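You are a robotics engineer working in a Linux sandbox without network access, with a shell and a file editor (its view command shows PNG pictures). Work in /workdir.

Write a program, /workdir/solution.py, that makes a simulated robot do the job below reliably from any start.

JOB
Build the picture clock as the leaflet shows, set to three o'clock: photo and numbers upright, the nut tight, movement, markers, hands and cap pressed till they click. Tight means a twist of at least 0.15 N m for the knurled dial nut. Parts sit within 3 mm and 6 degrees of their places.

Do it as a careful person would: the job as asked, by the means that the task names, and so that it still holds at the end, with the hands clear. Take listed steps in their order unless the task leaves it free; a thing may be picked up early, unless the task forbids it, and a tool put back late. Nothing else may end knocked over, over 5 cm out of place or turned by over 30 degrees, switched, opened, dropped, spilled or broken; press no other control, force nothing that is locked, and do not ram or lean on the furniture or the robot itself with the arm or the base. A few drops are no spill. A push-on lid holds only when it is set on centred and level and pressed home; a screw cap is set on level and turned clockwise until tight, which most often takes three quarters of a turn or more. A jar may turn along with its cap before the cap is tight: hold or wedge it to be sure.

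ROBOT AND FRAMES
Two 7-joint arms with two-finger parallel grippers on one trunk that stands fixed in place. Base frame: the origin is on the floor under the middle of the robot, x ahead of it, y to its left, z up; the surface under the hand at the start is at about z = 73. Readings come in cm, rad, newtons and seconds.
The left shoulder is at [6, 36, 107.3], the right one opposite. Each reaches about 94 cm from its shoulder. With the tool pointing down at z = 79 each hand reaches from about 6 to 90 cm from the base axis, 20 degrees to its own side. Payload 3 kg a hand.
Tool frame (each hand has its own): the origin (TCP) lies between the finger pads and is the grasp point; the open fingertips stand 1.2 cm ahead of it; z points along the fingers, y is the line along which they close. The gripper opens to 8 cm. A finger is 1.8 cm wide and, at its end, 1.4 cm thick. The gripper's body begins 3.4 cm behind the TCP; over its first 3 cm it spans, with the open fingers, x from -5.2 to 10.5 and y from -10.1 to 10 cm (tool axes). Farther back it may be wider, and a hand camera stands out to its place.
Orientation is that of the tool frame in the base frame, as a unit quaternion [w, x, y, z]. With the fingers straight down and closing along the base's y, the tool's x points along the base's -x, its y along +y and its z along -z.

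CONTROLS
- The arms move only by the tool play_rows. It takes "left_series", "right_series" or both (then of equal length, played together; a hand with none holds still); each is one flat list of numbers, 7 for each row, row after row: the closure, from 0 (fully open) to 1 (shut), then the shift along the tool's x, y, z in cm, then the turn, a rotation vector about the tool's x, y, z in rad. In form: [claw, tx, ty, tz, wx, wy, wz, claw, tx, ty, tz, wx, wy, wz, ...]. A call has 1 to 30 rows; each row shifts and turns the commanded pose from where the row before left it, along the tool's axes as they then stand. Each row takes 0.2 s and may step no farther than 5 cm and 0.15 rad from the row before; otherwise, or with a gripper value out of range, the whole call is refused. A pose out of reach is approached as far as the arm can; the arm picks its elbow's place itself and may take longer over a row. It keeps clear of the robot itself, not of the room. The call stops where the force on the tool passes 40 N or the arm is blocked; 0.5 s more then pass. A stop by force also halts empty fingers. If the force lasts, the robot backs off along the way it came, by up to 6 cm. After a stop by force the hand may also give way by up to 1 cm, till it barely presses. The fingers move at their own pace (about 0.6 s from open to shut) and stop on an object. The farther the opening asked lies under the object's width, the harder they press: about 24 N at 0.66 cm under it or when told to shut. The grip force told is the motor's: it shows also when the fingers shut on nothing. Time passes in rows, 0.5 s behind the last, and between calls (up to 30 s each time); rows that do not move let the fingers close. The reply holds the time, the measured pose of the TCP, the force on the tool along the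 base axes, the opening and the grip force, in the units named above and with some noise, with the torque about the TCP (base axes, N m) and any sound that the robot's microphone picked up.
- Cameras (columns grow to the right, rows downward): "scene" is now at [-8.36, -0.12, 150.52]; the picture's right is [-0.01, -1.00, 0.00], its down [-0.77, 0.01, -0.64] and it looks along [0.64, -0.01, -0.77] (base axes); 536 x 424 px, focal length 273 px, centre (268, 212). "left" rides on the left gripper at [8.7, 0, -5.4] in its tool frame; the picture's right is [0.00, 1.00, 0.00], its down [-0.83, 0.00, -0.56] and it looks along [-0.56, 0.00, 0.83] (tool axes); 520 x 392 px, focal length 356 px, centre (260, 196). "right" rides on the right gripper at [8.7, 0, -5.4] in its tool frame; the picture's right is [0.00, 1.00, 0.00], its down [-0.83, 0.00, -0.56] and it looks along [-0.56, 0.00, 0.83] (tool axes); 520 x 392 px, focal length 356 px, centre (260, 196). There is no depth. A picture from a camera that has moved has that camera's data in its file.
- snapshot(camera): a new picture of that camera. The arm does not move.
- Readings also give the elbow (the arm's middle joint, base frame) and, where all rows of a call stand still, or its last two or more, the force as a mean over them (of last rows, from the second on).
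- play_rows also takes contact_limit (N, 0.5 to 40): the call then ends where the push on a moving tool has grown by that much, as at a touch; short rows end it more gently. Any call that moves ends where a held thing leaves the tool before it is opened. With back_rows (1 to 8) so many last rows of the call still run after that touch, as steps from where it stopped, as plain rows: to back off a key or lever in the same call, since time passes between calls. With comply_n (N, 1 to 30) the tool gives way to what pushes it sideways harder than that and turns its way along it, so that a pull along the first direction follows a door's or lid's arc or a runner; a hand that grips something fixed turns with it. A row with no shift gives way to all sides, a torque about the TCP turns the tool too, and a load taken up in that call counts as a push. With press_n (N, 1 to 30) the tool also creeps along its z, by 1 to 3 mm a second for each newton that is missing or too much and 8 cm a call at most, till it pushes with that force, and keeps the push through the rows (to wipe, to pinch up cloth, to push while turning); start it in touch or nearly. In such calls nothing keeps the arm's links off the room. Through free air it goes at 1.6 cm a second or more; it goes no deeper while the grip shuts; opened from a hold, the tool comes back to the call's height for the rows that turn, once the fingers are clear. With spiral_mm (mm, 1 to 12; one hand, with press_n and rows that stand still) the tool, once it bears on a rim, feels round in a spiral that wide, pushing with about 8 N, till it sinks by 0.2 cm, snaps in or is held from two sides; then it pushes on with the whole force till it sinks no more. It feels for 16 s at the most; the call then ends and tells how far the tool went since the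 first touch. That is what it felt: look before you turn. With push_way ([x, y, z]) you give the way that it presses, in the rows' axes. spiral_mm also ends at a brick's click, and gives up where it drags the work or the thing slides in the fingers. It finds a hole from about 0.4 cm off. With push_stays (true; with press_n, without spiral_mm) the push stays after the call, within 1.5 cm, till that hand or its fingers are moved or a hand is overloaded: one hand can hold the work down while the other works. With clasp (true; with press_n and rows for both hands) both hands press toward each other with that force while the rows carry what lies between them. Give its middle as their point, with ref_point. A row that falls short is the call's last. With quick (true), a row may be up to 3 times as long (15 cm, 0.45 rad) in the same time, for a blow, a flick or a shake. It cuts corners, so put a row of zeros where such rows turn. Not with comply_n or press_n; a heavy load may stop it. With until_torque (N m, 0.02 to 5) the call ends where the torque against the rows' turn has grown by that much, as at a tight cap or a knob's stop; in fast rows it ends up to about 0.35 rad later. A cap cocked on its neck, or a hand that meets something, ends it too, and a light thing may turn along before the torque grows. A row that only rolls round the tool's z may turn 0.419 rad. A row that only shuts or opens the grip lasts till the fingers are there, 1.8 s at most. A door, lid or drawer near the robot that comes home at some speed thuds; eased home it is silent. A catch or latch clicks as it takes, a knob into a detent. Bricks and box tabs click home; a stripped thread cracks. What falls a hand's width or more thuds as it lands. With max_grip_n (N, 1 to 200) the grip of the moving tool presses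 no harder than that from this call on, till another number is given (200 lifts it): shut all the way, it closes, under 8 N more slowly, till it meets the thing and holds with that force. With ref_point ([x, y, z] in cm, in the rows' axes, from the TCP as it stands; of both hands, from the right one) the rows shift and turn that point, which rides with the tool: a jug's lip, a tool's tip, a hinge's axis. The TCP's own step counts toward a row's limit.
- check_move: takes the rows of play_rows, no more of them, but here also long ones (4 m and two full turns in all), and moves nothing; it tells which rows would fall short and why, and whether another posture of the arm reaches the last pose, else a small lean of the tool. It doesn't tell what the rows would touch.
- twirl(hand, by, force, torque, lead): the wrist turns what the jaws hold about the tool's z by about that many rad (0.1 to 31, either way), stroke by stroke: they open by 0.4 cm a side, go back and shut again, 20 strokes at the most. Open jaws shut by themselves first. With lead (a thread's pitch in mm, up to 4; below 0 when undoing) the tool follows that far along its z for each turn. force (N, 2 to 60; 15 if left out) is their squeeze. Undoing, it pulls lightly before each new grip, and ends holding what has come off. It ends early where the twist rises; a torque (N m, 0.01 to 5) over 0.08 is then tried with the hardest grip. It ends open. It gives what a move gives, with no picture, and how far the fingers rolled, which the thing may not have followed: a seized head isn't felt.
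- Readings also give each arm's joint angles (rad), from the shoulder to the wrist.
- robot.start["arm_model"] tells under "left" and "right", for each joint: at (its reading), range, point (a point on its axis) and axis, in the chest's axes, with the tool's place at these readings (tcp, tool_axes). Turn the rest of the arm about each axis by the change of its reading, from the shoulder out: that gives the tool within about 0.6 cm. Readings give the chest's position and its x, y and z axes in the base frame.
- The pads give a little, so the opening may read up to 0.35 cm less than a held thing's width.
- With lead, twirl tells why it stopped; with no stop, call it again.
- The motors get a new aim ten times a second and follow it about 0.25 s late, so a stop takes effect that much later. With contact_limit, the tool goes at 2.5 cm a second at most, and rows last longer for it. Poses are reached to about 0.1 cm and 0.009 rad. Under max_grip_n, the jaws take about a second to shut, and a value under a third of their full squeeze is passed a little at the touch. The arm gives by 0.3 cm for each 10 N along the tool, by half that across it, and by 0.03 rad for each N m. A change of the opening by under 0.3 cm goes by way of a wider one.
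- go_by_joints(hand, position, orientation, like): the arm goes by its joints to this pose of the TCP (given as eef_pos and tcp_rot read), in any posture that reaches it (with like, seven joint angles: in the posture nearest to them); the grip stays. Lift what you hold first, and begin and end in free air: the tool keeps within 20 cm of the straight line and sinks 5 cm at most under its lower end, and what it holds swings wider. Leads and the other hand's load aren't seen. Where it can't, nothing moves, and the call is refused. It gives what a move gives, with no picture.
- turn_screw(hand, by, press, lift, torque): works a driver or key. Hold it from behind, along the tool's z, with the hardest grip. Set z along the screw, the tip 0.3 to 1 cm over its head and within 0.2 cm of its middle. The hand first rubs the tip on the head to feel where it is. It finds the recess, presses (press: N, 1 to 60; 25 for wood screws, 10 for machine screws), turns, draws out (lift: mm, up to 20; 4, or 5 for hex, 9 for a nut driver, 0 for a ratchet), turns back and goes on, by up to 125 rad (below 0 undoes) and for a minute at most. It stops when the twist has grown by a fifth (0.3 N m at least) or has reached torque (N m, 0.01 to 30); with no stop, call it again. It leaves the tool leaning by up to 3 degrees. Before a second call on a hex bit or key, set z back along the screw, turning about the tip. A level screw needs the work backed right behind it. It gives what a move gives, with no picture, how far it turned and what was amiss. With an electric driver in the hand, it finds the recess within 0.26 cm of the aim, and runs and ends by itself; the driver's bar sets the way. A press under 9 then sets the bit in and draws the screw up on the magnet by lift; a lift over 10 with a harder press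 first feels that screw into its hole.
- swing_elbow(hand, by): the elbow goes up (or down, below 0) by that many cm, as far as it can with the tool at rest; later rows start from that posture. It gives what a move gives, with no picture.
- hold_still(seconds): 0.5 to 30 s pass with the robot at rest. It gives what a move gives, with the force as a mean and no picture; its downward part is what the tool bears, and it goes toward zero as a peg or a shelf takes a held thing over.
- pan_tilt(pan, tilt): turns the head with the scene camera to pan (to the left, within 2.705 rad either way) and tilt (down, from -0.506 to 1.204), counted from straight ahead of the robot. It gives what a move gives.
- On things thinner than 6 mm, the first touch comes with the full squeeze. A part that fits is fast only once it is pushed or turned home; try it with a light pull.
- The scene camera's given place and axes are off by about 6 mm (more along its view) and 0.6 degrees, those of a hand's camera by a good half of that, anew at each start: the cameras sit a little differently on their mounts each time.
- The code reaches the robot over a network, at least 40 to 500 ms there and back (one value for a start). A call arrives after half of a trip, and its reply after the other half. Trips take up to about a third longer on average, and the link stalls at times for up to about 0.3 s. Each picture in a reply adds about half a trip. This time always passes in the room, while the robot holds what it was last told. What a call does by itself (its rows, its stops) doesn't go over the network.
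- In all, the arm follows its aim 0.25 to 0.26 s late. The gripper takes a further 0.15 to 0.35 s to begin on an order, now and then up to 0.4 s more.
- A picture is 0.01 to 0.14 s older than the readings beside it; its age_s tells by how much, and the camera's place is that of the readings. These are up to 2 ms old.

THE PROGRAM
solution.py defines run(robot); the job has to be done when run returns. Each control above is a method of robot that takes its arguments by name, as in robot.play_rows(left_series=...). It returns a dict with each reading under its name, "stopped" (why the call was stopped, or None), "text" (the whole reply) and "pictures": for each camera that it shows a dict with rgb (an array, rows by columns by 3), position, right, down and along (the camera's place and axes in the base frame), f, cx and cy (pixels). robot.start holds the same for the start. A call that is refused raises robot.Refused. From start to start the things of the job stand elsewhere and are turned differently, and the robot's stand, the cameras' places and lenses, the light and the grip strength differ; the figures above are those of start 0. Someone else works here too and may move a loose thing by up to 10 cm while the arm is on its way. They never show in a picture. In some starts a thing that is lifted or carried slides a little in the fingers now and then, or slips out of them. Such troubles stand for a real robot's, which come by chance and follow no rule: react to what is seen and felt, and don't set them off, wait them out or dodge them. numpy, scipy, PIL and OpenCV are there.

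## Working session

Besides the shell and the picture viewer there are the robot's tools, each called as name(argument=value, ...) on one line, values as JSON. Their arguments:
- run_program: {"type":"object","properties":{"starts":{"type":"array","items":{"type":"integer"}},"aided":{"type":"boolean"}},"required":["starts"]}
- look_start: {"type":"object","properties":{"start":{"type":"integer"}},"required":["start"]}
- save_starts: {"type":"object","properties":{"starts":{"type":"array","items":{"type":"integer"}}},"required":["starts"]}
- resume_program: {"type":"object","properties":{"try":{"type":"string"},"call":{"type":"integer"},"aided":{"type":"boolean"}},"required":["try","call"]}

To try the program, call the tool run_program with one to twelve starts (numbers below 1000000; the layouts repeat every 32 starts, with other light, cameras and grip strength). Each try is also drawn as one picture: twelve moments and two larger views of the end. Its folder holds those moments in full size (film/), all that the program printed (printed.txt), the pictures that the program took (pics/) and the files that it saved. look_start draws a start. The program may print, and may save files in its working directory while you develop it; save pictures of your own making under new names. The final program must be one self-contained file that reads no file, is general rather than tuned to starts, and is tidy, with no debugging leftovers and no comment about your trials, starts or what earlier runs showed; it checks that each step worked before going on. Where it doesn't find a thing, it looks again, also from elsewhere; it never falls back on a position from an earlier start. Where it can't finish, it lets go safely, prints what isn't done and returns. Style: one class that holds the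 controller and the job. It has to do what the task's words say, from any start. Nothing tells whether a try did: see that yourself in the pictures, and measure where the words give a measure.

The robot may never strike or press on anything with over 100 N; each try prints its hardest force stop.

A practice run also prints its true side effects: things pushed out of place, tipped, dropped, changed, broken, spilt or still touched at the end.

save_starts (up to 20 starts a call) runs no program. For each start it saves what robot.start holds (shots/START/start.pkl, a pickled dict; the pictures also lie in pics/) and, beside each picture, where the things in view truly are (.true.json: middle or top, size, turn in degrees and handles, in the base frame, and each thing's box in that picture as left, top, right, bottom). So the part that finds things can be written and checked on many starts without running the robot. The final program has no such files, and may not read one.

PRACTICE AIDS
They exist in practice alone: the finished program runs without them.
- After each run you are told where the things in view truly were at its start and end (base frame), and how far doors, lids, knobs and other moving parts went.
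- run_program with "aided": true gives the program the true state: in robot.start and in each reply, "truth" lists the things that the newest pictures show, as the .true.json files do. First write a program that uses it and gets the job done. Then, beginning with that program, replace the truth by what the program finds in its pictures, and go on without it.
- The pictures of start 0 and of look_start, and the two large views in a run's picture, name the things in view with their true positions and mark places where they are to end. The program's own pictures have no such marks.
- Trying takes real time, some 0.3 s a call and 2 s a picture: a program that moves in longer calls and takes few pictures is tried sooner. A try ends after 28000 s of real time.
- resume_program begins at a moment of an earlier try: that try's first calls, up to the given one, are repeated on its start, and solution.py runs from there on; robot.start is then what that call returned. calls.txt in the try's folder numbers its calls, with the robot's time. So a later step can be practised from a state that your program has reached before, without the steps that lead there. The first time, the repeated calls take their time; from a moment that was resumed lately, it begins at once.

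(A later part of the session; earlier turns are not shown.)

```bash
cd /workdir; for r in runs/028*; do echo "== $r"; grep "Setback\|SURVEY\|END\|Gave\|TOOLDIFF\|ROOM\|OFF\|ROUGH\|REFUSED" $r/log.txt | cut -c1-210; done
```

```text
== runs/028_start104
   0      0 SURVEY
  47     83   TOOLDIFF [-0.05 -0.11 -0.03]
  50     87   TOOLDIFF [ 0.04 -0.11  0.01]
  71    125   TOOLDIFF [-0.12  0.05  0.01]
 127    224   TOOLDIFF [-0.    0.09  0.01]
 197    475   TOOLDIFF [-0.02 -0.11  0.02]
 201    479   TOOLDIFF [-0.   -0.13 -0.  ]
 209    494   TOOLDIFF [-0.01 -0.14  0.01]
 216    508   TOOLDIFF [ 0.05 -0.08 -0.  ]
 226    524   TOOLDIFF [ 0.06 -0.08  0.  ]
 228    526   TOOLDIFF [ 0.08 -0.09  0.  ]
 250    563   TOOLDIFF [ 0.02 -0.08  0.01]
 260    577   TOOLDIFF [ 0.07 -0.09  0.04]
 269    602   TOOLDIFF [-0.03  0.08 -0.03]
 282    623   TOOLDIFF [-0.09  0.03 -0.02]
 292    640   TOOLDIFF [ 0.01  0.08 -0.04]
 294    643   TOOLDIFF [-0.01  0.1  -0.01]
 309    664   TOOLDIFF [-0.05  0.09 -0.02]
 317    677   TOOLDIFF [-0.05  0.08 -0.04]
 323    691   TOOLDIFF [ 0.02 -0.09  0.02]
 325    694   TOOLDIFF [ 0.04 -0.12 -0.  ]
 447    903   TOOLDIFF [ 0.03 -0.09 -0.01]
 483    983   TOOLDIFF [ 0.02 -0.12  0.05]
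 487    988   TOOLDIFF [ 0.01 -0.12  0.02]
 495   1000   TOOLDIFF [ 0.06 -0.12  0.01]
 500   1030   TOOLDIFF [ 0.06 -0.12 -0.01]
 511   1046   TOOLDIFF [ 0.04 -0.09  0.02]
 515   1051   TOOLDIFF [ 0.04 -0.08  0.02]
 561   1205   choose candle[66.05 39.50 73.00 h0.0 l0.0] m0.58 left ROOM  aside cost 1.3 open 3.4 [66.05 39.50 80.00 y-90 p-0] -> [62.57 38.57 80.00 y-90 p-0]
 563   1209   TOOLDIFF [ 0.05 -0.08  0.02]
 565   1212   TOOLDIFF [ 0.03 -0.11  0.01]
 580   1236 SURVEY
 629   1326   TOOLDIFF [ 0.04 -0.1   0.04]
 631   1330   TOOLDIFF [ 0.06 -0.12  0.  ]
 685   1415   TOOLDIFF [-0.05  0.07 -0.02]
 689   1430   choose minute[73.42 -2.98 75.70 h-179.1 l0.0] m0.51 left ROOM OFF ROUGH cost 5.9 open 6.0 [75.27 -2.95 77.20 y-89 p-11] -> [44.90 1.62 74.50 y-29 p-11]
 691   1434   TOOLDIFF [ 0.01 -0.11 -0.02]
 691   1434 !! Setback: the part is not where it was
 695   1440   TOOLDIFF [ 0.04 -0.15  0.03]
 704   1461   TOOLDIFF [-0.05  0.09  0.01]
 706   1464   TOOLDIFF [-0.05  0.08  0.01]
 717   1481   TOOLDIFF [-0.08  0.05 -0.02]
 721   1486   TOOLDIFF [-0.09  0.09  0.03]
 729   1501   TOOLDIFF [-0.08  0.04  0.  ]
 732   1509   TOOLDIFF [-0.04  0.02 -0.08]
 734   1512   TOOLDIFF [ 0.    0.09 -0.  ]
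 757   1550 END 265 MB real 1785 cpu 348
== runs/028_start43
   0      0 SURVEY
  47     91   TOOLDIFF [-0.01  0.07  0.01]
  50     96   TOOLDIFF [-0.03  0.09  0.04]
  62    121   TOOLDIFF [ 0.07  0.07 -0.  ]
  71    136   TOOLDIFF [ 0.09  0.01 -0.01]
 175    471   TOOLDIFF [ 0.08  0.   -0.01]
 219    554   TOOLDIFF [-0.04  0.07  0.06]
 312    729   TOOLDIFF [ 0.08 -0.05 -0.03]
 432    944   TOOLDIFF [ 0.02 -0.05 -0.07]
 434    947   TOOLDIFF [ 0.08 -0.01 -0.06]
 459    994   TOOLDIFF [ 0.07 -0.04 -0.05]
 554   1181   TOOLDIFF [0.02 0.08 0.05]
 647   1358   TOOLDIFF [ 0.08 -0.04 -0.04]
 649   1362   TOOLDIFF [ 0.09 -0.01 -0.03]
 700   1453 END 268 MB real 1420 cpu 155
== runs/028_start46
   0      0 SURVEY
  47     82   TOOLDIFF [-0.13  0.06  0.02]
  50     87   TOOLDIFF [-0.11 -0.02  0.02]
  62    110   TOOLDIFF [-0.    0.05  0.08]
  68    119   TOOLDIFF [ 0.11 -0.02 -0.  ]
 118    208   TOOLDIFF [0.09 0.05 0.03]
 130    228   TOOLDIFF [0.1  0.04 0.06]
 133    236   TOOLDIFF [ 0.02 -0.    0.13]
 181    457   TOOLDIFF [ 0.09 -0.01  0.  ]
 200    491   TOOLDIFF [-0.12 -0.    0.01]
 204    495   TOOLDIFF [-0.14  0.01  0.01]
 212    507   TOOLDIFF [-0.15  0.02  0.04]
 218    524   TOOLDIFF [0.09 0.07 0.01]
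 220    527   TOOLDIFF [0.07 0.03 0.03]
 246    570   TOOLDIFF [-0.08 -0.03  0.02]
 248    574   TOOLDIFF [-0.09 -0.04  0.02]
 272    615   TOOLDIFF [0.07 0.   0.01]
 274    618   TOOLDIFF [ 0.09 -0.02  0.01]
 287    638   TOOLDIFF [ 0.08  0.   -0.01]
 295    652   TOOLDIFF [ 0.07 -0.    0.02]
 356    756   TOOLDIFF [ 0.08 -0.03  0.02]
 379    789   TOOLDIFF [0.07 0.01 0.01]
 397    822   TOOLDIFF [-0.1  -0.02 -0.  ]
 400    826   TOOLDIFF [-0.11 -0.    0.02]
 407    839   TOOLDIFF [-0.09  0.01 -0.04]
 413    856   TOOLDIFF [0.09 0.01 0.02]
 415    859   TOOLDIFF [ 0.08 -0.   -0.01]
 426    878   TOOLDIFF [ 0.07 -0.02  0.01]
 435    890   TOOLDIFF [ 0.09 -0.03  0.01]
 451    915   TOOLDIFF [0.1  0.02 0.04]
 455    920   TOOLDIFF [0.09 0.   0.01]
 463    935   TOOLDIFF [ 0.1  -0.    0.02]
 479    961   TOOLDIFF [ 0.09 -0.02 -0.  ]
 483    966   TOOLDIFF [0.08 0.02 0.02]
 507   1004   TOOLDIFF [0.09 0.04 0.02]
 511   1009   TOOLDIFF [ 0.11 -0.01  0.03]
 519   1022   TOOLDIFF [0.09 0.02 0.05]
 525   1038   TOOLDIFF [-0.12 -0.    0.01]
 527   1041   TOOLDIFF [-0.09 -0.05  0.02]
 549   1072   choose stud[66.51 28.75 73.34 h-61.8 l63.0] m0.65 left   ROUGH cost 20.4 open 3.0 [66.83 27.03 74.65 y-99 p37] -> [40.32 -1.52 74.65 y-99 p37]
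 553   1087   TOOLDIFF [-0.08 -0.04  0.05]
 573   1123   TOOLDIFF [-0.14 -0.   -0.  ]
 579   1141   TOOLDIFF [ 0.09  0.   -0.01]
 581   1144   TOOLDIFF [0.08 0.04 0.03]
 592   1162   TOOLDIFF [0.08 0.07 0.05]
 604   1190   TOOLDIFF [-0.08 -0.01  0.01]
 635   1241   TOOLDIFF [ 0.08 -0.02  0.01]
 637   1244   TOOLDIFF [ 0.09 -0.01  0.  ]
 655   1300   TOOLDIFF [0.11 0.02 0.06]
 666   1324   TOOLDIFF [-0.12 -0.02  0.06]
 675   1342   TOOLDIFF [0.01 0.04 0.08]
 675   1342 SURVEY
 726   1429   TOOLDIFF [ 0.1   0.03 -0.02]
 747   1495   TOOLDIFF [ 0.08 -0.01  0.01]
 747   1495 SURVEY
 796   1583   TOOLDIFF [0.09 0.08 0.04]
 798   1586   TOOLDIFF [0.09 0.08 0.05]
 819   1663   TOOLDIFF [-0.11 -0.01 -0.01]
 824   1676   TOOLDIFF [-0.09 -0.01 -0.01]
 835   1696   TOOLDIFF [-0.17 -0.04  0.04]
 835   1696 !! Gave up on hour hand: its part is not to be found within reach. Not done: hour hand, minute hand, cap.
 837   1704 END 266 MB real 1889 cpu 404
== runs/028_start54
   0      0 SURVEY
  47     93   TOOLDIFF [0.02 0.16 0.02]
  50     99   TOOLDIFF [-0.09  0.1  -0.01]
  68    134   TOOLDIFF [ 0.12 -0.07  0.03]
  71    139   TOOLDIFF [0.15 0.01 0.02]
  87    177   TOOLDIFF [ 0.14 -0.06  0.03]
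  91    182   TOOLDIFF [ 0.13 -0.07  0.02]
  99    198   TOOLDIFF [ 0.1  -0.06  0.05]
 178    492   TOOLDIFF [ 0.06 -0.11  0.03]
 184    507   TOOLDIFF [-0.1   0.14 -0.01]
 186    510   TOOLDIFF [-0.08  0.15 -0.  ]
 199    535   TOOLDIFF [-0.08  0.05 -0.01]
 210    555   TOOLDIFF [-0.09  0.09  0.01]
 212    559   TOOLDIFF [-0.09  0.08 -0.06]
 223    580   TOOLDIFF [-0.04  0.13 -0.01]
 236    609   TOOLDIFF [ 0.1  -0.08  0.01]
 238    613   TOOLDIFF [ 0.09 -0.05  0.01]
 279    691   TOOLDIFF [0.01 0.14 0.02]
 292    720   TOOLDIFF [ 0.07 -0.09  0.04]
 294    724   TOOLDIFF [ 0.08 -0.11  0.03]
 323    776   TOOLDIFF [-0.12  0.05  0.01]
 325    780   TOOLDIFF [-0.09  0.03 -0.01]
 336    799   TOOLDIFF [-0.09  0.07 -0.  ]
 340    804   TOOLDIFF [-0.1   0.1  -0.03]
 346    816   TOOLDIFF [-0.11  0.11  0.01]
 349    823   TOOLDIFF [-0.08  0.06  0.  ]
 351    827   TOOLDIFF [-0.07  0.05 -0.01]
 362    848   TOOLDIFF [-0.1   0.13 -0.02]
 366    853   TOOLDIFF [-0.08  0.12  0.  ]
 374    866   TOOLDIFF [-0.09  0.11  0.01]
 377    874   TOOLDIFF [-0.1   0.05  0.02]
 379    878   TOOLDIFF [-0.11  0.04 -0.  ]
 389    898   TOOLDIFF [-0.07  0.03  0.  ]
 403    926   TOOLDIFF [-0.08  0.14 -0.01]
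 405    929   TOOLDIFF [-0.09  0.11 -0.  ]
 416    949   TOOLDIFF [-0.08  0.05  0.  ]
 420    955   TOOLDIFF [-0.09  0.05 -0.  ]
 428    968   TOOLDIFF [-0.11  0.06 -0.01]
 434    984   TOOLDIFF [ 0.1  -0.09  0.02]
 436    988   TOOLDIFF [ 0.1  -0.07  0.02]
 446   1006   TOOLDIFF [ 0.12 -0.07  0.05]
 450   1012   TOOLDIFF [ 0.14 -0.06  0.02]
 457   1025   TOOLDIFF [ 0.07 -0.08  0.05]
 463   1043   TOOLDIFF [-0.08  0.13  0.01]
 465   1047   TOOLDIFF [-0.08  0.15 -0.02]
 476   1065   TOOLDIFF [-0.08  0.09 -0.01]
 480   1071   TOOLDIFF [-0.09  0.1  -0.01]
 486   1083   TOOLDIFF [-0.1   0.13  0.03]
 489   1089   TOOLDIFF [-0.11  0.09  0.02]
 491   1093   TOOLDIFF [-0.11  0.09 -0.  ]
 502   1113   TOOLDIFF [-0.08  0.06  0.01]
 506   1118   TOOLDIFF [-0.13  0.05  0.01]
 514   1132   TOOLDIFF [-0.08  0.03 -0.  ]
 517   1139   TOOLDIFF [-0.1   0.08 -0.01]
 519   1143   TOOLDIFF [-0.08  0.12  0.01]
 542   1190   TOOLDIFF [-0.14  0.13  0.01]
 544   1194   TOOLDIFF [-0.13  0.13  0.06]
 565   1230   TOOLDIFF [-0.07  0.1  -0.  ]
 574   1256   TOOLDIFF [-0.02 -0.1   0.04]
 583   1277   TOOLDIFF [-0.11  0.08  0.03]
 585   1281   TOOLDIFF [-0.1   0.06  0.01]
 589   1288   TOOLDIFF [-0.12  0.07  0.03]
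 591   1292   TOOLDIFF [-0.1   0.06  0.04]
 600   1310   TOOLDIFF [0.05 0.16 0.05]
 610   1330   TOOLDIFF [-0.12  0.11 -0.  ]
 612   1334   TOOLDIFF [-0.09  0.11  0.  ]
 621   1351   TOOLDIFF [-0.09  0.02  0.01]
 625   1357   TOOLDIFF [-0.09  0.01  0.02]
 633   1371   TOOLDIFF [-0.1   0.05 -0.04]
 637   1386   choose hour[94.13 -32.11 73.00 h-129.8 l0.0] m0.52 right  OFF ROUGH cost 9.9 open 6.0 [93.70 -34.01 74.63 y-175 p46] -> [38.77 -3.10 74.63 y-175 p46]
 640   1396   TOOLDIFF [ 0.14 -0.02  0.08]
 642   1400   TOOLDIFF [0.1  0.01 0.07]
 659   1442   TOOLDIFF [ 0.11 -0.05  0.06]
 678   1479   TOOLDIFF [ 0.1  -0.07  0.03]
 682   1485   TOOLDIFF [ 0.08 -0.06  0.03]
 690   1502   TOOLDIFF [ 0.08 -0.1   0.02]
 705   1537   TOOLDIFF [ 0.13 -0.01  0.01]
 709   1542   TOOLDIFF [ 0.12 -0.02 -0.01]
 717   1558   TOOLDIFF [ 0.12 -0.02  0.07]
 744   1608   TOOLDIFF [ 0.03 -0.07  0.03]
 746   1615 END 266 MB real 1564 cpu 157
== runs/028_start61
   0      0 SURVEY
  47     71   TOOLDIFF [-0.02 -0.08  0.04]
  50     75   TOOLDIFF [-0.01 -0.08 -0.01]
  68    103   TOOLDIFF [-0.03  0.1  -0.03]
  71    106   TOOLDIFF [-0.1   0.08 -0.01]
  89    140   TOOLDIFF [-0.08  0.1  -0.03]
  93    144   TOOLDIFF [-0.07  0.08 -0.04]
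 101    155   TOOLDIFF [-0.09  0.08  0.  ]
 104    161   TOOLDIFF [-0.08  0.08  0.  ]
 106    164   TOOLDIFF [-0.03  0.09 -0.03]
 117    179   TOOLDIFF [ 0.02  0.07 -0.05]
 121    183   TOOLDIFF [ 0.02  0.08 -0.02]
 149    238   TOOLDIFF [ 0.03  0.08 -0.01]
 196    453   TOOLDIFF [ 0.    0.08 -0.02]
 200    457   TOOLDIFF [-0.02  0.1  -0.01]
 208    468   TOOLDIFF [0.   0.08 0.02]
 264    551   TOOLDIFF [ 0.   -0.08 -0.01]
 275    571   TOOLDIFF [-0.01  0.08 -0.04]
 288    589   TOOLDIFF [-0.01  0.11 -0.03]
 296    600   TOOLDIFF [ 0.    0.12 -0.02]
 437    836   TOOLDIFF [-0.03  0.09 -0.03]
 440    839   TOOLDIFF [-0.01  0.09 -0.03]
 451    862   TOOLDIFF [-0.01 -0.09  0.01]
 456    871   TOOLDIFF [ 0.03 -0.08  0.04]
 461    881   TOOLDIFF [-0.03 -0.08 -0.  ]
 466    893   TOOLDIFF [-0.   -0.11 -0.03]
 469    898 SURVEY
 518    972   TOOLDIFF [-0.02  0.1   0.  ]
 520    974   TOOLDIFF [-0.02  0.08 -0.02]
 529    988   TOOLDIFF [ 0.02  0.12 -0.02]
 533    991   TOOLDIFF [ 0.02  0.09 -0.03]
 541   1003   TOOLDIFF [-0.01  0.09 -0.03]
 554   1024   TOOLDIFF [-0.04  0.09 -0.03]
 558   1028   TOOLDIFF [-0.02  0.08 -0.01]
 565   1037   TOOLDIFF [-0.01  0.1  -0.  ]
 571   1051   TOOLDIFF [ 0.   -0.1  -0.01]
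 584   1070   TOOLDIFF [ 0.02 -0.07 -0.02]
 588   1073   TOOLDIFF [ 0.   -0.08  0.01]
 596   1084   TOOLDIFF [ 0.01 -0.1  -0.02]
 598   1087   TOOLDIFF [-0.03 -0.08 -0.02]
 663   1179   TOOLDIFF [ 0.02 -0.09  0.01]
 695   1233   TOOLDIFF [ 0.02 -0.07 -0.  ]
 707   1258   TOOLDIFF [-0.   -0.08 -0.  ]
 747   1322   TOOLDIFF [-0.02  0.1  -0.03]
 751   1326   TOOLDIFF [-0.01  0.1  -0.04]
 762   1344   TOOLDIFF [-0.05  0.1  -0.  ]
 764   1347   TOOLDIFF [-0.04  0.1  -0.03]
 775   1362   TOOLDIFF [-0.06  0.1  -0.  ]
 779   1365   TOOLDIFF [-0.05  0.09 -0.02]
 787   1376   TOOLDIFF [-0.04  0.1  -0.01]
 817   1421 END 276 MB real 1807 cpu 409
== runs/028_start67
   0      0 SURVEY
  47     72   TOOLDIFF [ 0.01 -0.1  -0.  ]
  68    105   TOOLDIFF [-0.09  0.06 -0.01]
  71    109   TOOLDIFF [-0.15 -0.    0.01]
  88    143   TOOLDIFF [-0.14  0.07  0.01]
  91    146   TOOLDIFF [-0.1   0.03  0.04]
  96    156   TOOLDIFF [-0.11  0.04  0.02]
 124    204   TOOLDIFF [-0.09  0.06  0.04]
 126    207   TOOLDIFF [-0.07  0.08 -0.01]
 169    404   TOOLDIFF [-0.04  0.08  0.02]
 172    409   TOOLDIFF [-0.13  0.05  0.02]
 174    412   TOOLDIFF [-0.12  0.05 -0.01]
 200    451   TOOLDIFF [-0.13  0.03  0.03]
 202    454   TOOLDIFF [-0.14  0.03 -0.01]
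 237    507   TOOLDIFF [-0.05  0.09  0.02]
 249    522   TOOLDIFF [-0.1   0.06  0.  ]
 255    535   TOOLDIFF [ 0.1  -0.05 -0.02]
 257    537   TOOLDIFF [ 0.11 -0.04  0.02]
 268    553   TOOLDIFF [ 0.05 -0.08 -0.02]
 362    690   TOOLDIFF [-0.03  0.08  0.  ]
 402    747   TOOLDIFF [-0.11  0.08  0.03]
 405    750   TOOLDIFF [-0.07  0.09 -0.01]
 413    763   TOOLDIFF [-0.1   0.08  0.01]
 429    792   TOOLDIFF [-0.05  0.08  0.02]
 433    796   TOOLDIFF [-0.07  0.09 -0.  ]
 440    805   TOOLDIFF [-0.07  0.09 -0.02]
 446    819   TOOLDIFF [ 0.08 -0.02 -0.03]
 448    822   TOOLDIFF [ 0.07 -0.03 -0.04]
 471    854   TOOLDIFF [ 0.07 -0.03 -0.03]
 476    862   TOOLDIFF [ 0.09 -0.03 -0.02]
 484    874   TOOLDIFF [ 0.09 -0.01 -0.04]
 494    887   TOOLDIFF [ 0.1  -0.04 -0.01]
 515    936   TOOLDIFF [ 0.11 -0.02  0.01]
 547    986   TOOLDIFF [ 0.09 -0.02  0.05]
 560   1012   TOOLDIFF [-0.11  0.04  0.01]
 562   1015   TOOLDIFF [-0.1   0.05  0.01]
 592   1075   choose cap[76.56 9.30 73.80 h-138.6 l90.0] m0.54 left   ROUGH cost 14.3 open 3.0 [76.26 9.03 74.35 y4 p0] -> [43.61 -0.08 74.35 y-26 p0]
 631   1135   TOOLDIFF [-0.13  0.06 -0.02]
 633   1138   TOOLDIFF [-0.11  0.05  0.03]
 648   1158   TOOLDIFF [-0.02  0.1  -0.01]
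 656   1170   TOOLDIFF [-0.05  0.09  0.02]
 672   1197   TOOLDIFF [-0.13  0.03 -0.01]
 676   1201   TOOLDIFF [-0.1   0.04 -0.  ]
 684   1213   TOOLDIFF [-0.12 -0.01 -0.01]
 713   1261 END 275 MB real 1368 cpu 165
== runs/028_start88
   0      0 SURVEY
  47     79   TOOLDIFF [ 0.1  -0.07  0.01]
  50     84   TOOLDIFF [ 0.1  -0.03  0.02]
  71    119   TOOLDIFF [-0.08 -0.06  0.02]
  76    132 !! Setback: the part is not where it was
  83    142   TOOLDIFF [-0.08  0.   -0.01]
 100    173   TOOLDIFF [-0.1   0.01  0.03]
 108    186   TOOLDIFF [-0.11 -0.01  0.03]
 114    202   TOOLDIFF [ 0.09 -0.05 -0.01]
 116    205   TOOLDIFF [ 0.12 -0.04 -0.02]
 121    213 !! Setback: the fingers did not get the part
 125    218   TOOLDIFF [ 0.14 -0.02  0.02]
 128    223   TOOLDIFF [0.07 0.   0.02]
 131    232   TOOLDIFF [ 0.11 -0.02  0.02]
 133    235   TOOLDIFF [ 0.1  -0.03  0.01]
 156    287   TOOLDIFF [ 0.08 -0.    0.02]
 229    569   TOOLDIFF [ 0.08  0.01 -0.01]
 239    587   TOOLDIFF [ 0.1  -0.02 -0.02]
 243    592   TOOLDIFF [ 0.12 -0.03  0.02]
 251    605   TOOLDIFF [ 0.09 -0.01  0.02]
 276    644   TOOLDIFF [0.09 0.02 0.01]
 278    648   TOOLDIFF [ 0.09 -0.04 -0.01]
 287    664   TOOLDIFF [ 0.11 -0.02 -0.02]
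 291    668   TOOLDIFF [ 0.07 -0.01 -0.  ]
 298    678   TOOLDIFF [0.08 0.   0.04]
 358    781   TOOLDIFF [-0.07  0.03  0.03]
 385    826 !! Setback: the part is not where it was
 394    841   TOOLDIFF [ 0.13 -0.    0.01]
 397    848   TOOLDIFF [ 0.11 -0.04  0.05]
 399    851   TOOLDIFF [ 0.11 -0.01  0.01]
 410    869   TOOLDIFF [ 0.12 -0.08  0.03]
 414    874   TOOLDIFF [ 0.14 -0.06  0.02]
 421    883   TOOLDIFF [ 0.1  -0.08  0.03]
 426    896 !! Setback: the part is not where it was
 435    911   TOOLDIFF [ 0.12 -0.05  0.03]
 438    921   TOOLDIFF [ 0.1  -0.07  0.  ]
 440    924   TOOLDIFF [ 0.1  -0.06  0.04]
 451    943   TOOLDIFF [ 0.07 -0.13  0.01]
 455    947   TOOLDIFF [ 0.09 -0.07 -0.  ]
 463    960   TOOLDIFF [ 0.08 -0.09  0.03]
 480    994   TOOLDIFF [ 0.1  -0.03 -0.04]
 484    998   TOOLDIFF [ 0.07 -0.06  0.  ]
 492   1012   TOOLDIFF [ 0.1  -0.02 -0.01]
 529   1080   TOOLDIFF [ 0.1  -0.05 -0.01]
 531   1083   TOOLDIFF [ 0.12 -0.03  0.04]
 542   1100   TOOLDIFF [ 0.09 -0.01  0.02]
 557   1121   TOOLDIFF [ 0.08 -0.02 -0.01]
 585   1175 !! Setback: the arm fell short
 609   1226   TOOLDIFF [-0.07  0.01 -0.  ]
 619   1239   TOOLDIFF [-0.09  0.01  0.02]
 629   1260   TOOLDIFF [-0.07  0.04  0.05]
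 636   1276   TOOLDIFF [ 0.11 -0.02 -0.  ]
 638   1279   TOOLDIFF [ 0.1  -0.04  0.01]
 645   1296   TOOLDIFF [-0.09  0.01  0.04]
 647   1299   TOOLDIFF [-0.07 -0.01  0.  ]
 658   1317   TOOLDIFF [-0.09 -0.03 -0.02]
 671   1344   TOOLDIFF [ 0.09 -0.01  0.01]
 673   1348   TOOLDIFF [0.11 0.01 0.  ]
 714   1412   TOOLDIFF [-0.08  0.01  0.03]
 726   1429   TOOLDIFF [-0.1   0.05  0.01]
 731   1438   TOOLDIFF [-0.09  0.02  0.03]
 738   1452   TOOLDIFF [-0.09 -0.07  0.01]
 742   1456   TOOLDIFF [-0.11 -0.05  0.02]
 749   1467   TOOLDIFF [-0.11 -0.03  0.02]
 754   1476   TOOLDIFF [-0.08  0.05  0.04]
 776   1510 END 271 MB real 1557 cpu 186
== runs/028_start94
   0      0 SURVEY
 235    560 !! Setback: the part is not where it was
 253    600   TOOLDIFF [ 0.07  0.03 -0.01]
 262    616   TOOLDIFF [0.01 0.1  0.02]
 278    673   choose candle[66.03 34.49 73.00 h0.0 l0.0] m0.61 left ROOM  aside cost 7.1 open 3.4 [66.03 34.49 80.00 y-15 p-0] -> [65.09 31.02 80.00 y-15 p-0]
 300    708 SURVEY
 362    824   TOOLDIFF [-0.05 -0.08  0.03]
 448    971   TOOLDIFF [-0.   -0.08 -0.  ]
 486   1041   TOOLDIFF [-0.01  0.1   0.05]
 528   1115   TOOLDIFF [-0.02 -0.08 -0.02]
 572   1201 !! Setback: the part is not where it was
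 601   1261   TOOLDIFF [-0.03 -0.07  0.02]
 601   1261 !! Setback: the part is not where it was
 621   1356   choose candle[65.06 31.04 73.00 h0.0 l0.0] m0.61 left ROOM  aside cost -0.6 open 3.4 [65.06 31.04 80.00 y-90 p-0] -> [66.96 37.97 80.00 y-90 p-0]
 642   1390 SURVEY
 758   1594   TOOLDIFF [-0.02  0.07  0.02]
 796   1660 END 265 MB real 1829 cpu 373
```

View /workdir/runs/028_start46/film.png

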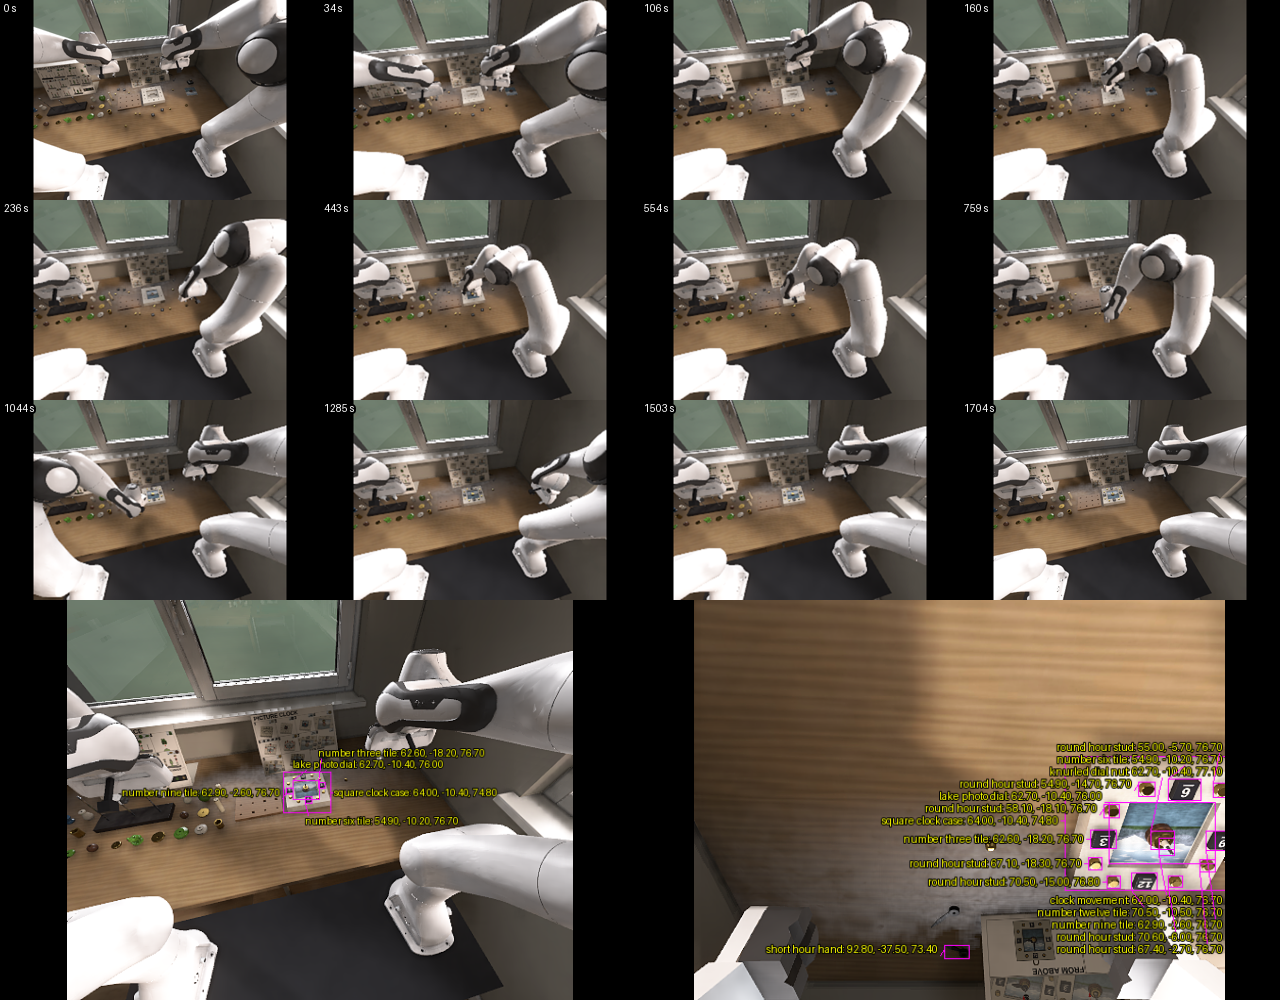

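```bash
cd /workdir; cat dev/b_vision.py
```

```text
# ---------------------------------------------------------------- pictures

MOUNT = rigid((8.64, 0, -5.37)) @ rigid(turn=(0, -0.597, 0)) @ rigid(turn=(0, 0, QUARTER))
FLAT = (1.0, 1.0, 0, 0, 0, 0.3)


def finger_outlines(width):
    """For each finger, corners that span its pad and its shank, in the tool's frame."""
    pad = list(product((-0.9, 0.9), (0, 1.4), (-0.7, 1.2)))
    shank = list(product((-1.05, 1.05), (0.7, 1.5), (-0.7,))) + list(product((-1.1, 1.1), (1.4, 2.8), (-2.6,)))
    return [(np.array(part) + (0, width / 2, 0)) * (1, side, 1) for side in (1, -1) for part in (pad, shank)]


def ramp(values, low, high):
    return np.clip((values - low) / (high - low), 0, 1)


def hues(rgb):
    """Red over green and green over blue, as logarithms."""
    return np.log(np.float32(rgb) + 8) @ np.float32([[1, 0], [-1, 1], [0, -1]])


def wood_hue(pictures):
    """The colour that most of a camera's pictures of the table show."""
    seen = np.vstack([hues(cv2.blur(picture["rgb"], (5, 5))[:280:6, ::6]).reshape(-1, 2) for picture in pictures])
    warm = seen[(seen.sum(1) > np.percentile(seen.sum(1), 45)) & (seen.sum(1) < np.percentile(seen.sum(1), 95))]
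    return np.median(warm, 0)


def paint_map(smooth, wood):
    """How much each pixel looks like each of the PAINTS."""
    red, green = np.moveaxis(hues(smooth) - wood, 2, 0)
    timber = ramp(cv2.GaussianBlur(2.2 * red - green, (0, 0), 1.0), -0.1, -0.06)
    small = cv2.resize(smooth[..., 0], None, fx=0.25, fy=0.25, interpolation=cv2.INTER_AREA)
    around = cv2.morphologyEx(cv2.medianBlur(np.uint8(small), 11), cv2.MORPH_CLOSE, np.ones((27, 27), np.uint8))
    if timber.mean() > 0.15:
        around = np.minimum(around, np.percentile(smooth[..., 0][timber > 0.5], 80))
    shade = np.log((cv2.resize(np.float32(around), smooth.shape[1::-1]) + 8) / (smooth[..., 0] + 8))
    blue = ramp(-red, 0.28, 0.4) * ramp(-green, 0.1, 0.25)
    brass = ramp(green - 1.2 * red, 0.07, 0.25) * ramp(red, -0.2, -0.1)
    dark = ramp(shade, 0.2, 0.65) * ramp(-red - green, 0.05, 0.25) * (1 - blue)
    return np.uint8(255 * np.dstack([1 - timber * (1 - dark), brass, dark, blue]))


def told_pose(picture):
    return rigid(picture["position"], Rotation.from_matrix(np.array([picture[k] for k in ("right", "down", "along")]).T).as_rotvec())


def make_view(picture, hand, width, camera):
    """A hand camera's picture with its edge and colour maps. camera: its mount as told, its error, its colour of wood."""
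    told, rgb = told_pose(picture), np.ascontiguousarray(picture["rgb"])
    smooth = cv2.GaussianBlur(np.float32(rgb), (0, 0), 0.8)
    mixed = smooth @ np.float32([[0.33, 0.8, 0.4], [0.45, -0.8, 0.6], [0.22, 0, -1.0]])
    level = cv2.GaussianBlur(mixed[..., 0], (0, 0), 2.0)[..., None] + 25
    dx, dy = (np.int16(cv2.Sobel(mixed, -1, k, 1 - k, scale=1250) / level) for k in (1, 0))
    view = Bag(hand=hand, width=width, wood=camera.wood, rgb=rgb, told=told, tool=told @ inverse(camera.mount), f=picture["f"],
               dx=dx, dy=dy, centre=np.array([picture["cx"], picture["cy"]]) - 0.5, paint=paint_map(smooth, camera.wood))
    aim_view(view, camera.fault)
    return view


def aim_view(view, fault):
    """Sets the camera's true pose and marks the pixels that the fingers leave free."""
    view.pose = view.told @ fault
    view.eye = view.pose[:3, 3]
    free = np.zeros(view.rgb.shape[:2], np.uint8)
    free[2:-2, 2:-2] = 1
    for corners in finger_outlines(view.width):
        fill_hull(free, project(view, carry(view.tool, corners)), 0)
    view.free = cv2.erode(free, np.ones((5, 5), np.uint8))


def fill_hull(image, pixels, value):
    cv2.fillConvexPoly(image, cv2.convexHull(np.int32(np.round(np.multiply(pixels, 16)))), value, shift=4)


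def project(view, points, pose=None):
    pose = view.pose if pose is None else pose
    local = (points - pose[:3, 3]) @ pose[:3, :3]
    return local[..., :2] / np.maximum(local[..., 2:], 0.5) * view.f + view.centre


def sample(image, pixels):
    """The image's values at these pixels (any leading shape), zero outside."""
    flat = np.float32(pixels).reshape(-1, pixels.shape[-2], 2)
    values = cv2.remap(image, flat, None, cv2.INTER_LINEAR)
    return np.float32(values.reshape(pixels.shape[:-1] + image.shape[2:]))


def magnification(view, point):
    """Pixels for one cm at that point."""
    return view.f / max((point - view.eye) @ view.pose[:3, 2], 1.0)


def hidden(points, eye, things):
    """Which of the points the things, given as (shape, pose), hide from the eye."""
    out = np.zeros(len(points), bool)
    for model, pose in things:
        back = inverse(pose)
        start = carry(back, points)
        ray = unit(carry(back, eye) - start)
        if np.linalg.norm(np.cross(model.middle - start, ray), axis=1).min() > model.extent:
            continue
        for normals, offsets in (body.planes for body in model.bodies):
            slope = ray @ normals.T
            way = (offsets - 0.01 - start @ normals.T) / np.where(np.abs(slope) < 1e-9, 1e-9, slope)
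            leaves = np.where(slope > -1e-9, way, np.inf).min(1)
            out |= leaves > np.maximum(np.where(slope <= -1e-9, way, -np.inf).max(1), 0) + 0.01
    return out


def visible(view, points, blockers=()):
    seen = sample(view.free, project(view, points)) > 0
    if seen.any():
        seen[seen] = ~hidden(points[seen], view.eye, blockers)
    return seen


def trace(view, model, pose, blockers=()):
    """The model's edge points that the view shows, with their pixels and outward normals."""
    sight = unit(carry(inverse(pose), view.eye) - model.points)
    one, other = (sight * model.one).sum(1), (sight * model.other).sum(1)
    rim = (one > 0) != (other > 0)
    keep = np.flatnonzero(rim | model.sharp & (np.minimum(one, other) > 0.12))
    itself = [(model, pose)] if len(model.bodies) > 1 else []
    if len(keep):
        keep = keep[visible(view, carry(pose, model.points[keep]), itself + list(blockers))]
    world = carry(pose, model.points[keep])
    pixels = project(view, world)
    tangent = (project(view, world + 0.01 * model.along[keep] @ pose[:3, :3].T) - pixels) * 100
    outward = project(view, world + 0.01 * (model.one + model.other)[keep] @ pose[:3, :3].T) - pixels
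    normal = unit(tangent[:, ::-1] * (1, -1))
    normal *= np.where((normal * outward).sum(1) < 0, -1, 1)[:, None]
    return Bag(view=view, points=model.points[keep], pixels=pixels, normal=normal, rim=rim[keep],
               paint=model.paint[keep], length=model.length[keep] * np.linalg.norm(tangent, axis=1),
               scale=magnification(view, carry(pose, model.middle)))


def traces(views, model, pose, blockers=()):
    return [edges for edges in (trace(view, model, pose, blockers) for view in views) if len(edges.points) > 3]


def edge_strength(view, pixels, normal):
    """How sharply the colour changes across the normal."""
    change = sample(view.dx, pixels) * normal[..., :1] + sample(view.dy, pixels) * normal[..., 1:]
    return np.sqrt(np.einsum("...i,...i", change, change)) / 1e4


def match(edges, reach):
    """Looks reach cm along each normal for the picture's edge; adds its pixel and a weight."""
    edges.reach = max(1.5, round(2 * reach * edges.scale) / 2)
    steps = np.arange(-edges.reach - 0.5, edges.reach + 0.6, 0.5)
    pixels = edges.pixels[:, None] + edges.normal[:, None] * steps[:, None]
    strength = edge_strength(edges.view, pixels, edges.normal[:, None])
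    peak = (strength[:, 1:-1] >= strength[:, :-2]) & (strength[:, 1:-1] > strength[:, 2:])
    merit = peak * np.sqrt(strength[:, 1:-1]) * np.exp(-0.5 * (steps[1:-1] / edges.reach) ** 2)
    best, row = merit.argmax(1) + 1, np.arange(len(pixels))
    before, top, after = (strength[row, best + k] for k in (-1, 0, 1))
    edges.offset = steps[best] + 0.25 * np.clip((before - after) / np.minimum(before - 2 * top + after, -1e-6), -1, 1)
    edges.found = edges.pixels + edges.normal * edges.offset[:, None]
    edges.clear = peak.any(1) * np.clip(top / 0.045, 0, 1)
    edges.length = edges.length * np.where(edges.rim | (edges.paint != PAINTS.index("brass")), 1.0, 0.3)
    edges.weight = edges.clear ** 2 * np.clip(edges.length / 4, 0, 1)
    return edges


def misfit(edges, pose, camera=None):
    return ((project(edges.view, carry(pose, edges.points), camera) - edges.found) * edges.normal).sum(1)


def descend(errors, matched, start, spread):
    """Robust least squares on errors(x) in pixels; spread is how far each x is expected from zero."""
    weight = np.concatenate([edges.weight for edges in matched])
    tolerance = np.concatenate([np.full(len(edges.weight), edges.reach / 3) for edges in matched])
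    x, free = start.copy(), np.flatnonzero(spread)
    now = errors(x)
    slope = np.array([(errors(x + 1e-4 * np.eye(len(x))[k]) - now) / 1e-4 for k in free]).T
    step = np.zeros(len(free))
    for _ in range(5):
        trust = weight / (1 + ((now + slope @ step) / tolerance) ** 2)
        step = -np.linalg.solve(slope.T * trust @ slope + np.diag(spread[free] ** -2.0),
                                slope.T * trust @ now + x[free] / spread[free] ** 2)
    x[free] += step
    return x


def refine(views, model, pose, spread=FLAT, reaches=(0.3, 0.2, 0.1, 0.05), blockers=(), frame=None):
    """Moves the pose, in the axes of frame or else the base's, till the model's edges lie on those of the views."""
    frame = yawed(carry(pose, model.middle), 0) if frame is None else frame
    local, x = inverse(frame) @ pose, np.zeros(6)

    def moved(y):
        return frame @ rigid(y[:3], y[3:]) @ local

    for reach in reaches:
        matched = [match(edges, reach) for edges in traces(views, model, moved(x), blockers)]
        if matched:
            x = descend(lambda y: np.concatenate([misfit(edges, moved(y)) for edges in matched]),
                        matched, x, np.array(spread, float))
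    return moved(x)


def agreement(views, model, pose, blockers=()):
    """The share of the model's visible edges that the views bear out."""
    good, total = 0.0, 20.0
    for edges in traces(views, model, pose, blockers):
        match(edges, 0.08)
        good += edges.length @ (edges.clear * np.exp(-(edges.offset / max(0.9, 0.05 * edges.scale)) ** 2))
        total += edges.length.sum()
    return good / total


def contrast(views, model, pose, shifts=((0, 0, 0),), blockers=()):
    """For each shift of the pose, how much more of the model's paint lies inside its outline than outside."""
    good, total = np.zeros(len(shifts)), 20.0
    middle = carry(pose, model.middle)
    for edges in traces(views, model, pose, blockers):
        world = carry(pose, edges.points)
        backed = hidden(world, 2 * world - edges.view.eye, [(model, pose)] * (len(model.bodies) > 1))
        rim = np.flatnonzero(edges.rim & ~backed & (edges.paint < PAINTS.index(None)))
        if len(rim):
            moves = project(edges.view, middle + shifts) - project(edges.view, middle)
            across = edges.normal[rim] * max(1.3, model.probe * edges.scale)
            inside, outside = (sample(edges.view.paint, edges.pixels[rim] + side * across + moves[:, None])
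                               [:, np.arange(len(rim)), edges.paint[rim]] for side in (-1, 1))
            good += (inside - outside) @ edges.length[rim] / 255
            total += edges.length[rim].sum()
    return good / total
```

```bash
cd /workdir; cat dev/a_geometry.py; ls runs/028_start54 | head -20; sed -n 40,56p runs/028_start54/calls.txt | cut -c1-200; cat runs/028_start54/pics/$(ls runs/028_start54/pics | sed -n 21p)
```

```text
"""Builds the picture clock as its leaflet shows it, set to three o'clock.

Every part is a small solid model. Parts are found, and followed in the fingers, by laying
the model's edges on the pictures of the hand cameras. Lengths are in cm, angles in rad.
"""
import re
from itertools import cycle, product
from types import SimpleNamespace as Bag

import cv2
import numpy as np
from scipy import ndimage
from scipy.spatial.transform import Rotation

TABLE = 73.0
UP = np.array([0.0, 0.0, 1.0])
QUARTER = np.pi / 2


# ---------------------------------------------------------------- poses (4 x 4 matrices)

def rigid(at=(0, 0, 0), turn=(0, 0, 0)):
    pose = np.eye(4)
    pose[:3, :3] = cv2.Rodrigues(np.array(turn, float))[0]
    pose[:3, 3] = at
    return pose


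def yawed(at, yaw):
    return rigid(at, (0, 0, yaw))


def inverse(pose):
    return np.linalg.inv(pose)


def carry(pose, points):
    return np.asarray(points) @ pose[:3, :3].T + pose[:3, 3]


def nudged(pose, step):
    """The pose shifted by step[:3] and turned about its own origin by step[3:], in outer axes."""
    out = rigid(turn=step[3:]) @ pose
    out[:3, 3] = pose[:3, 3] + step[:3]
    return out


def shifted(pose, shift):
    return rigid(shift) @ pose


def turn_between(first, second):
    return Rotation.from_matrix(second[:3, :3] @ first[:3, :3].T).as_rotvec()


def gap(first, second):
    """Level distance between two poses."""
    return float(np.hypot(*(first[:2, 3] - second[:2, 3])))


def heading(pose):
    return float(np.arctan2(pose[1, 0], pose[0, 0]))


def lean(pose):
    return float(np.arccos(np.clip(pose[2, 2], -1, 1)))


def wrap(angle, period=2 * np.pi):
    return (angle + period / 2) % period - period / 2


def unit(vectors):
    return vectors / np.maximum(np.linalg.norm(vectors, axis=-1, keepdims=True), 1e-9)


def tool_pose(at, yaw, pitch=0.0):
    """Fingers down. At yaw 0 they close along y; pitch swings them away from the camera's side."""
    return yawed(at, yaw) @ rigid(turn=(0, np.pi - pitch, 0))


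# ---------------------------------------------------------------- solid models

def ring(radius, x=0.0, y=0.0, count=24):
    angle = (np.arange(count) + 0.5) * 2 * np.pi / count
    return np.c_[x + radius * np.cos(angle), y + radius * np.sin(angle)]


def oblong(x0, x1, y0, y1):
    return np.array([(x0, y0), (x1, y0), (x1, y1), (x0, y1)], float)


def square(half, x=0.0, y=0.0):
    return oblong(x - half, x + half, y - half, y + half)


def solid(outline, levels, paint):
    """A convex body: the outline (anticlockwise), scaled at each (scale, height) of levels."""
    rings = np.array([np.c_[np.multiply(outline, s), np.full(len(outline), z)] for s, z in levels])
    ahead = np.roll(rings, -1, axis=1)
    sides = unit(np.cross(ahead[:-1] - rings[:-1], rings[1:] - rings[:-1]))
    lid = np.broadcast_to(UP, rings[:1].shape)
    faces = np.concatenate([-lid, sides, lid])
    edges = [(rings, ahead, faces[:-1], faces[1:], True),
             (rings[:-1], rings[1:], np.roll(sides, 1, axis=1), sides, len(outline) < 12)]
    normals = np.vstack([-UP, sides.reshape(-1, 3), UP])
    anchors = np.vstack([rings[0, 0], rings[:-1].reshape(-1, 3), rings[-1, 0]])
    return Bag(edges=edges, paint=paint, corners=rings.reshape(-1, 3),
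               planes=(normals, (normals * anchors).sum(1)))


def prism(outline, low, high, paint):
    return solid(outline, [(1, low), (1, high)], paint)


def lathe(levels, paint):
    return solid(ring(1.0), levels, paint)


def mark(outline, height, facing=1):
    """A line on a level face: the rim of a hole, or print."""
    points = np.c_[outline, np.full(len(outline), height)]
    normal = np.broadcast_to(UP * facing, points.shape)
    return Bag(edges=[(points, np.roll(points, -1, axis=0), normal, normal, True)], paint=None, corners=None)


def shape(spacing, *pieces, probe=0.11):
    """Pieces joined into a model that holds points along all of its edges."""
    rows = []
    for piece in pieces:
        for *arrays, sharp in piece.edges:
            for start, end, one, other in zip(*(np.reshape(a, (-1, 3)) for a in arrays)):
                length = np.linalg.norm(end - start)
                count = max(1, round(length / spacing))
                for share in (np.arange(count) + 0.5) / count:
                    rows.append((start + share * (end - start), (end - start) / length, one, other,
                                 length / count, sharp, PAINTS.index(piece.paint)))
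    points, along, one, other, length, sharp, paint = (np.array(column) for column in zip(*rows))
    bodies = [piece for piece in pieces if piece.corners is not None]
    corners = np.vstack([body.corners for body in bodies])
    return Bag(points=points, along=along, one=one, other=other, length=length, sharp=sharp, paint=paint,
               bodies=bodies, corners=corners, middle=(corners.min(0) + corners.max(0)) / 2,
               extent=np.linalg.norm(np.ptp(corners, axis=0)) / 2, probe=probe)


def clock_hand(hole, blade):
    return shape(0.3, prism(ring(0.9), 0, 0.8, "dark"), prism(np.array(blade), 0, 0.15, "dark"),
                 mark(ring(hole, count=12), 0.8), mark(ring(hole, count=12), 0, -1))


PAINTS = ("no wood", "brass", "dark", "blue", None)
TILE_HOLES = {9: (-7.8, 0), 6: (0, -7.8), 3: (7.8, 0), 12: (0, 7.8)}
STUD_HOLES = [(4.5, 7.8), (7.8, 4.5), (7.8, -4.5), (4.5, -7.8), (-4.5, -7.8), (-7.8, -4.5), (-7.8, 4.5), (-4.5, 7.8)]
RACK_SQUARE_HOLES = [(-8.1, 5.6), (2.7, 0), (8.1, 0), (-2.7, -5.6)]
RACK_ROUND_HOLES = [h for h in product((-8.1, -2.7, 2.7, 8.1), (-5.6, 0, 5.6)) if h not in RACK_SQUARE_HOLES]
POCKET = [(-2.53, -3.63), (2.53, -3.63), (2.53, -2.1), (4.6, -2.1), (4.6, 0.7), (2.53, 0.7), (2.53, 2.23),
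          (-2.53, 2.23), (-2.53, 0.7), (-4.6, 0.7), (-4.6, -2.1), (-2.53, -2.1)]
CASE_TOP, CASE_FLOOR, RACK_TOP, RECESS, PIN = 3.6, 2.1, 1.6, 5.63, 0.8

SHAPES = {
    "case": shape(0.6, prism(square(10), 0, CASE_FLOOR, None),
                  *[prism(bar, CASE_FLOOR, CASE_TOP, None) for bar in (
                      oblong(-10, 10, RECESS, 10), oblong(-10, 10, -10, -RECESS),
                      oblong(RECESS, 10, -10, 10), oblong(-10, -RECESS, -10, 10))]),
    "case face": shape(0.5, prism(square(10), 0, CASE_TOP, None), mark(square(RECESS), CASE_TOP),
                       *[mark(square(0.62, *h), CASE_TOP) for h in TILE_HOLES.values()],
                       *[mark(ring(0.41, *h, count=10), CASE_TOP) for h in STUD_HOLES]),
    "pocket": shape(0.4, prism(square(0.01), 0, 0.01, None), mark(np.array(POCKET), CASE_FLOOR)),
    "rack": shape(0.5, prism(oblong(-10.6, 10.6, -8.2, 8.2), 0, RACK_TOP, None),
                  *[mark(square(0.62, *h), RACK_TOP) for h in RACK_SQUARE_HOLES],
                  *[mark(ring(0.42, *h, count=10), RACK_TOP) for h in RACK_ROUND_HOLES]),
    "movement": shape(0.35, prism(oblong(-2.5, 2.5, -3.6, 2.2), 0, 1.6, "no wood"),
                      mark(oblong(-1.83, 1.83, -3.05, -1.8), 1.6), prism(ring(0.6, count=16), 1.6, 4.0, None),
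                      prism(ring(0.4, count=12), 4.0, 4.9, None), prism(ring(0.2, count=12), 4.9, 6.3, None), probe=0.45),
    "photo": shape(0.5, prism(square(5.6), 0, 0.4, "no wood"), prism(ring(1.68), 0.4, 1.4, None),
                   mark(ring(0.66, count=12), 1.4), probe=0.6),
    "nut": shape(0.3, lathe([(1.2, 0), (1.3, 0.12), (1.3, 0.68), (1.2, 0.8)], "brass"),
                 mark(ring(0.63, count=16), 0.8), mark(ring(0.63, count=16), 0, -1)),
    "tile": shape(0.25, prism(square(1.27), PIN, 1.67, "dark"), prism(square(0.58), 0, PIN, "dark")),
    "stud": shape(0.2, lathe([(0.78, 0.78), (0.78, 1.52), (0.66, 1.67)], "brass"),
                  solid(ring(1.0, count=12), [(0.33, 0), (0.4, 0.08), (0.4, 0.78)], "brass")),
    "hour": clock_hand(0.44, [(0.8, -0.28), (2.65, -0.58), (4.2, -0.08), (4.2, 0.08), (2.65, 0.58), (0.8, 0.28)]),
    "minute": clock_hand(0.24, [(0.28, 0.8), (0.4, 3.8), (0.08, 6.2), (-0.08, 6.2), (-0.4, 3.8), (-0.28, 0.8)]),
    "cap": shape(0.2, lathe([(0.81, 0), (0.81, 0.8), (0.46, 1.1)], "brass"), mark(ring(0.24, count=8), 0, -1)),
    "candle": shape(0.4, prism(ring(1.1), 0, 8.0, "no wood"), prism(square(0.04), 8.0, 8.8, None), probe=0.3),
    "hanger": shape(0.5, prism(oblong(-1.5, 1.5, 10, 12.7), 0, 0.6, None)),
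}


def turns(count, period=2 * np.pi):
    return np.arange(count) * period / count


def traits(paint, widths, hub, rests, roam=0.5, twins=(0,)):
    """How to know a part: the paint and half widths of its blob, the middle of its thickest piece, the
    (tilt, yaws) it can rest in, how far the blob may lie from that middle, and turns that look alike."""
    return Bag(paint=paint, widths=widths, hub=np.array(hub, float), rests=rests, roam=roam, twins=twins)


KINDS = {
    "movement": traits("dark", (1.0, 4), (0, -0.7, 0.8), [(0, turns(12, np.pi))], 3.0, turns(4)),
    "photo": traits("blue", (1.0, 7), (0, 0, 0.4), [(0, turns(12, QUARTER))], 5.0),
    "nut": traits("brass", (0.3, 1.9), (0, 0, 0.4), [(0, [0]), (QUARTER, turns(6, np.pi))]),
    "tile": traits("dark", (0.5, 2.3), (0, 0, 1.25), [
        (0, turns(6, QUARTER)), (np.pi, turns(6, QUARTER)), (0.85, turns(16)), (QUARTER, turns(16))]),
    "stud": traits("brass", (0.3, 1.5), (0, 0, 1.25), [(0, [0]), (np.pi, [0]), (1.1, turns(12)), (QUARTER, turns(12))]),
    "hour": traits("dark", (0.5, 1.5), (0, 0, 0.4), [(0, turns(24))]),
    "minute": traits("dark", (0.5, 1.5), (0, 0, 0.4), [(0, turns(36))]),
    "cap": traits("brass", (0.3, 1.5), (0, 0, 0.5), [(0, [0]), (np.pi, [0]), (QUARTER, turns(8))]),
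    "candle": traits("no wood", (0.5, 1.5), (0, 0, 4), [(0, [0])]),
}
SIX = [(0.3, 0.62), (0.05, 0.72), (-0.22, 0.56), (-0.34, 0.12), (-0.26, -0.28), (0, -0.44), (0.26, -0.32),
       (0.35, -0.04), (0.24, 0.2), (0, 0.27), (-0.3, 0.08)]
NUMERALS = {
    6: [SIX],
    9: [[(-x, 0.28 - y) for x, y in SIX]],
    3: [[(-0.32, 0.52), (0, 0.72), (0.3, 0.55), (0.26, 0.26), (-0.05, 0.15), (0.28, 0.04), (0.34, -0.22), (0, -0.44), (-0.34, -0.24)]],
    12: [[(-0.78, 0.5), (-0.46, 0.72), (-0.46, -0.44)], [(-0.78, -0.44), (-0.16, -0.44)],
         [(0.18, 0.5), (0.48, 0.72), (0.78, 0.52), (0.68, 0.2), (0.18, -0.3), (0.18, -0.44), (0.8, -0.44)]],
}
ROUND = ("nut", "stud", "cap", "candle")
MARKERS = ("tile", "stud")
LOOK_ALIKES = {"tile": "tile", "stud": "cap", "cap": "stud", "hour": "minute", "minute": "hour"}
LEAFLET_LEAN = 0.33
calls.txt
ctx.pkl
film
film.png
log.txt
maps71.pkl
pics
printed.txt
solution.py
st
truth.pkl
40 48.9 s play_rows
41 49.3 s snapshot
42 50.0 s snapshot
43 82.8 s go_by_joints
44 85.7 s go_by_joints
45 86.2 s check_move
46 93.4 s play_rows
47 93.8 s snapshot
48 94.5 s check_move
49 98.6 s play_rows
50 99.0 s snapshot
51 99.7 s check_move
52 103.8 s play_rows
53 104.2 s snapshot
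54 105.0 s check_move
55 109.0 s play_rows
56 109.4 s snapshot
{"position": [58.17, -18.13, 104.92], "right": [0.6418, 0.7668, -0.004], "down": [0.6552, -0.5457, 0.5224], "along": [0.3984, -0.338, -0.8527], "f": 356.2, "cx": 260.0, "cy": 196.0, "age_s": 0.02}
```

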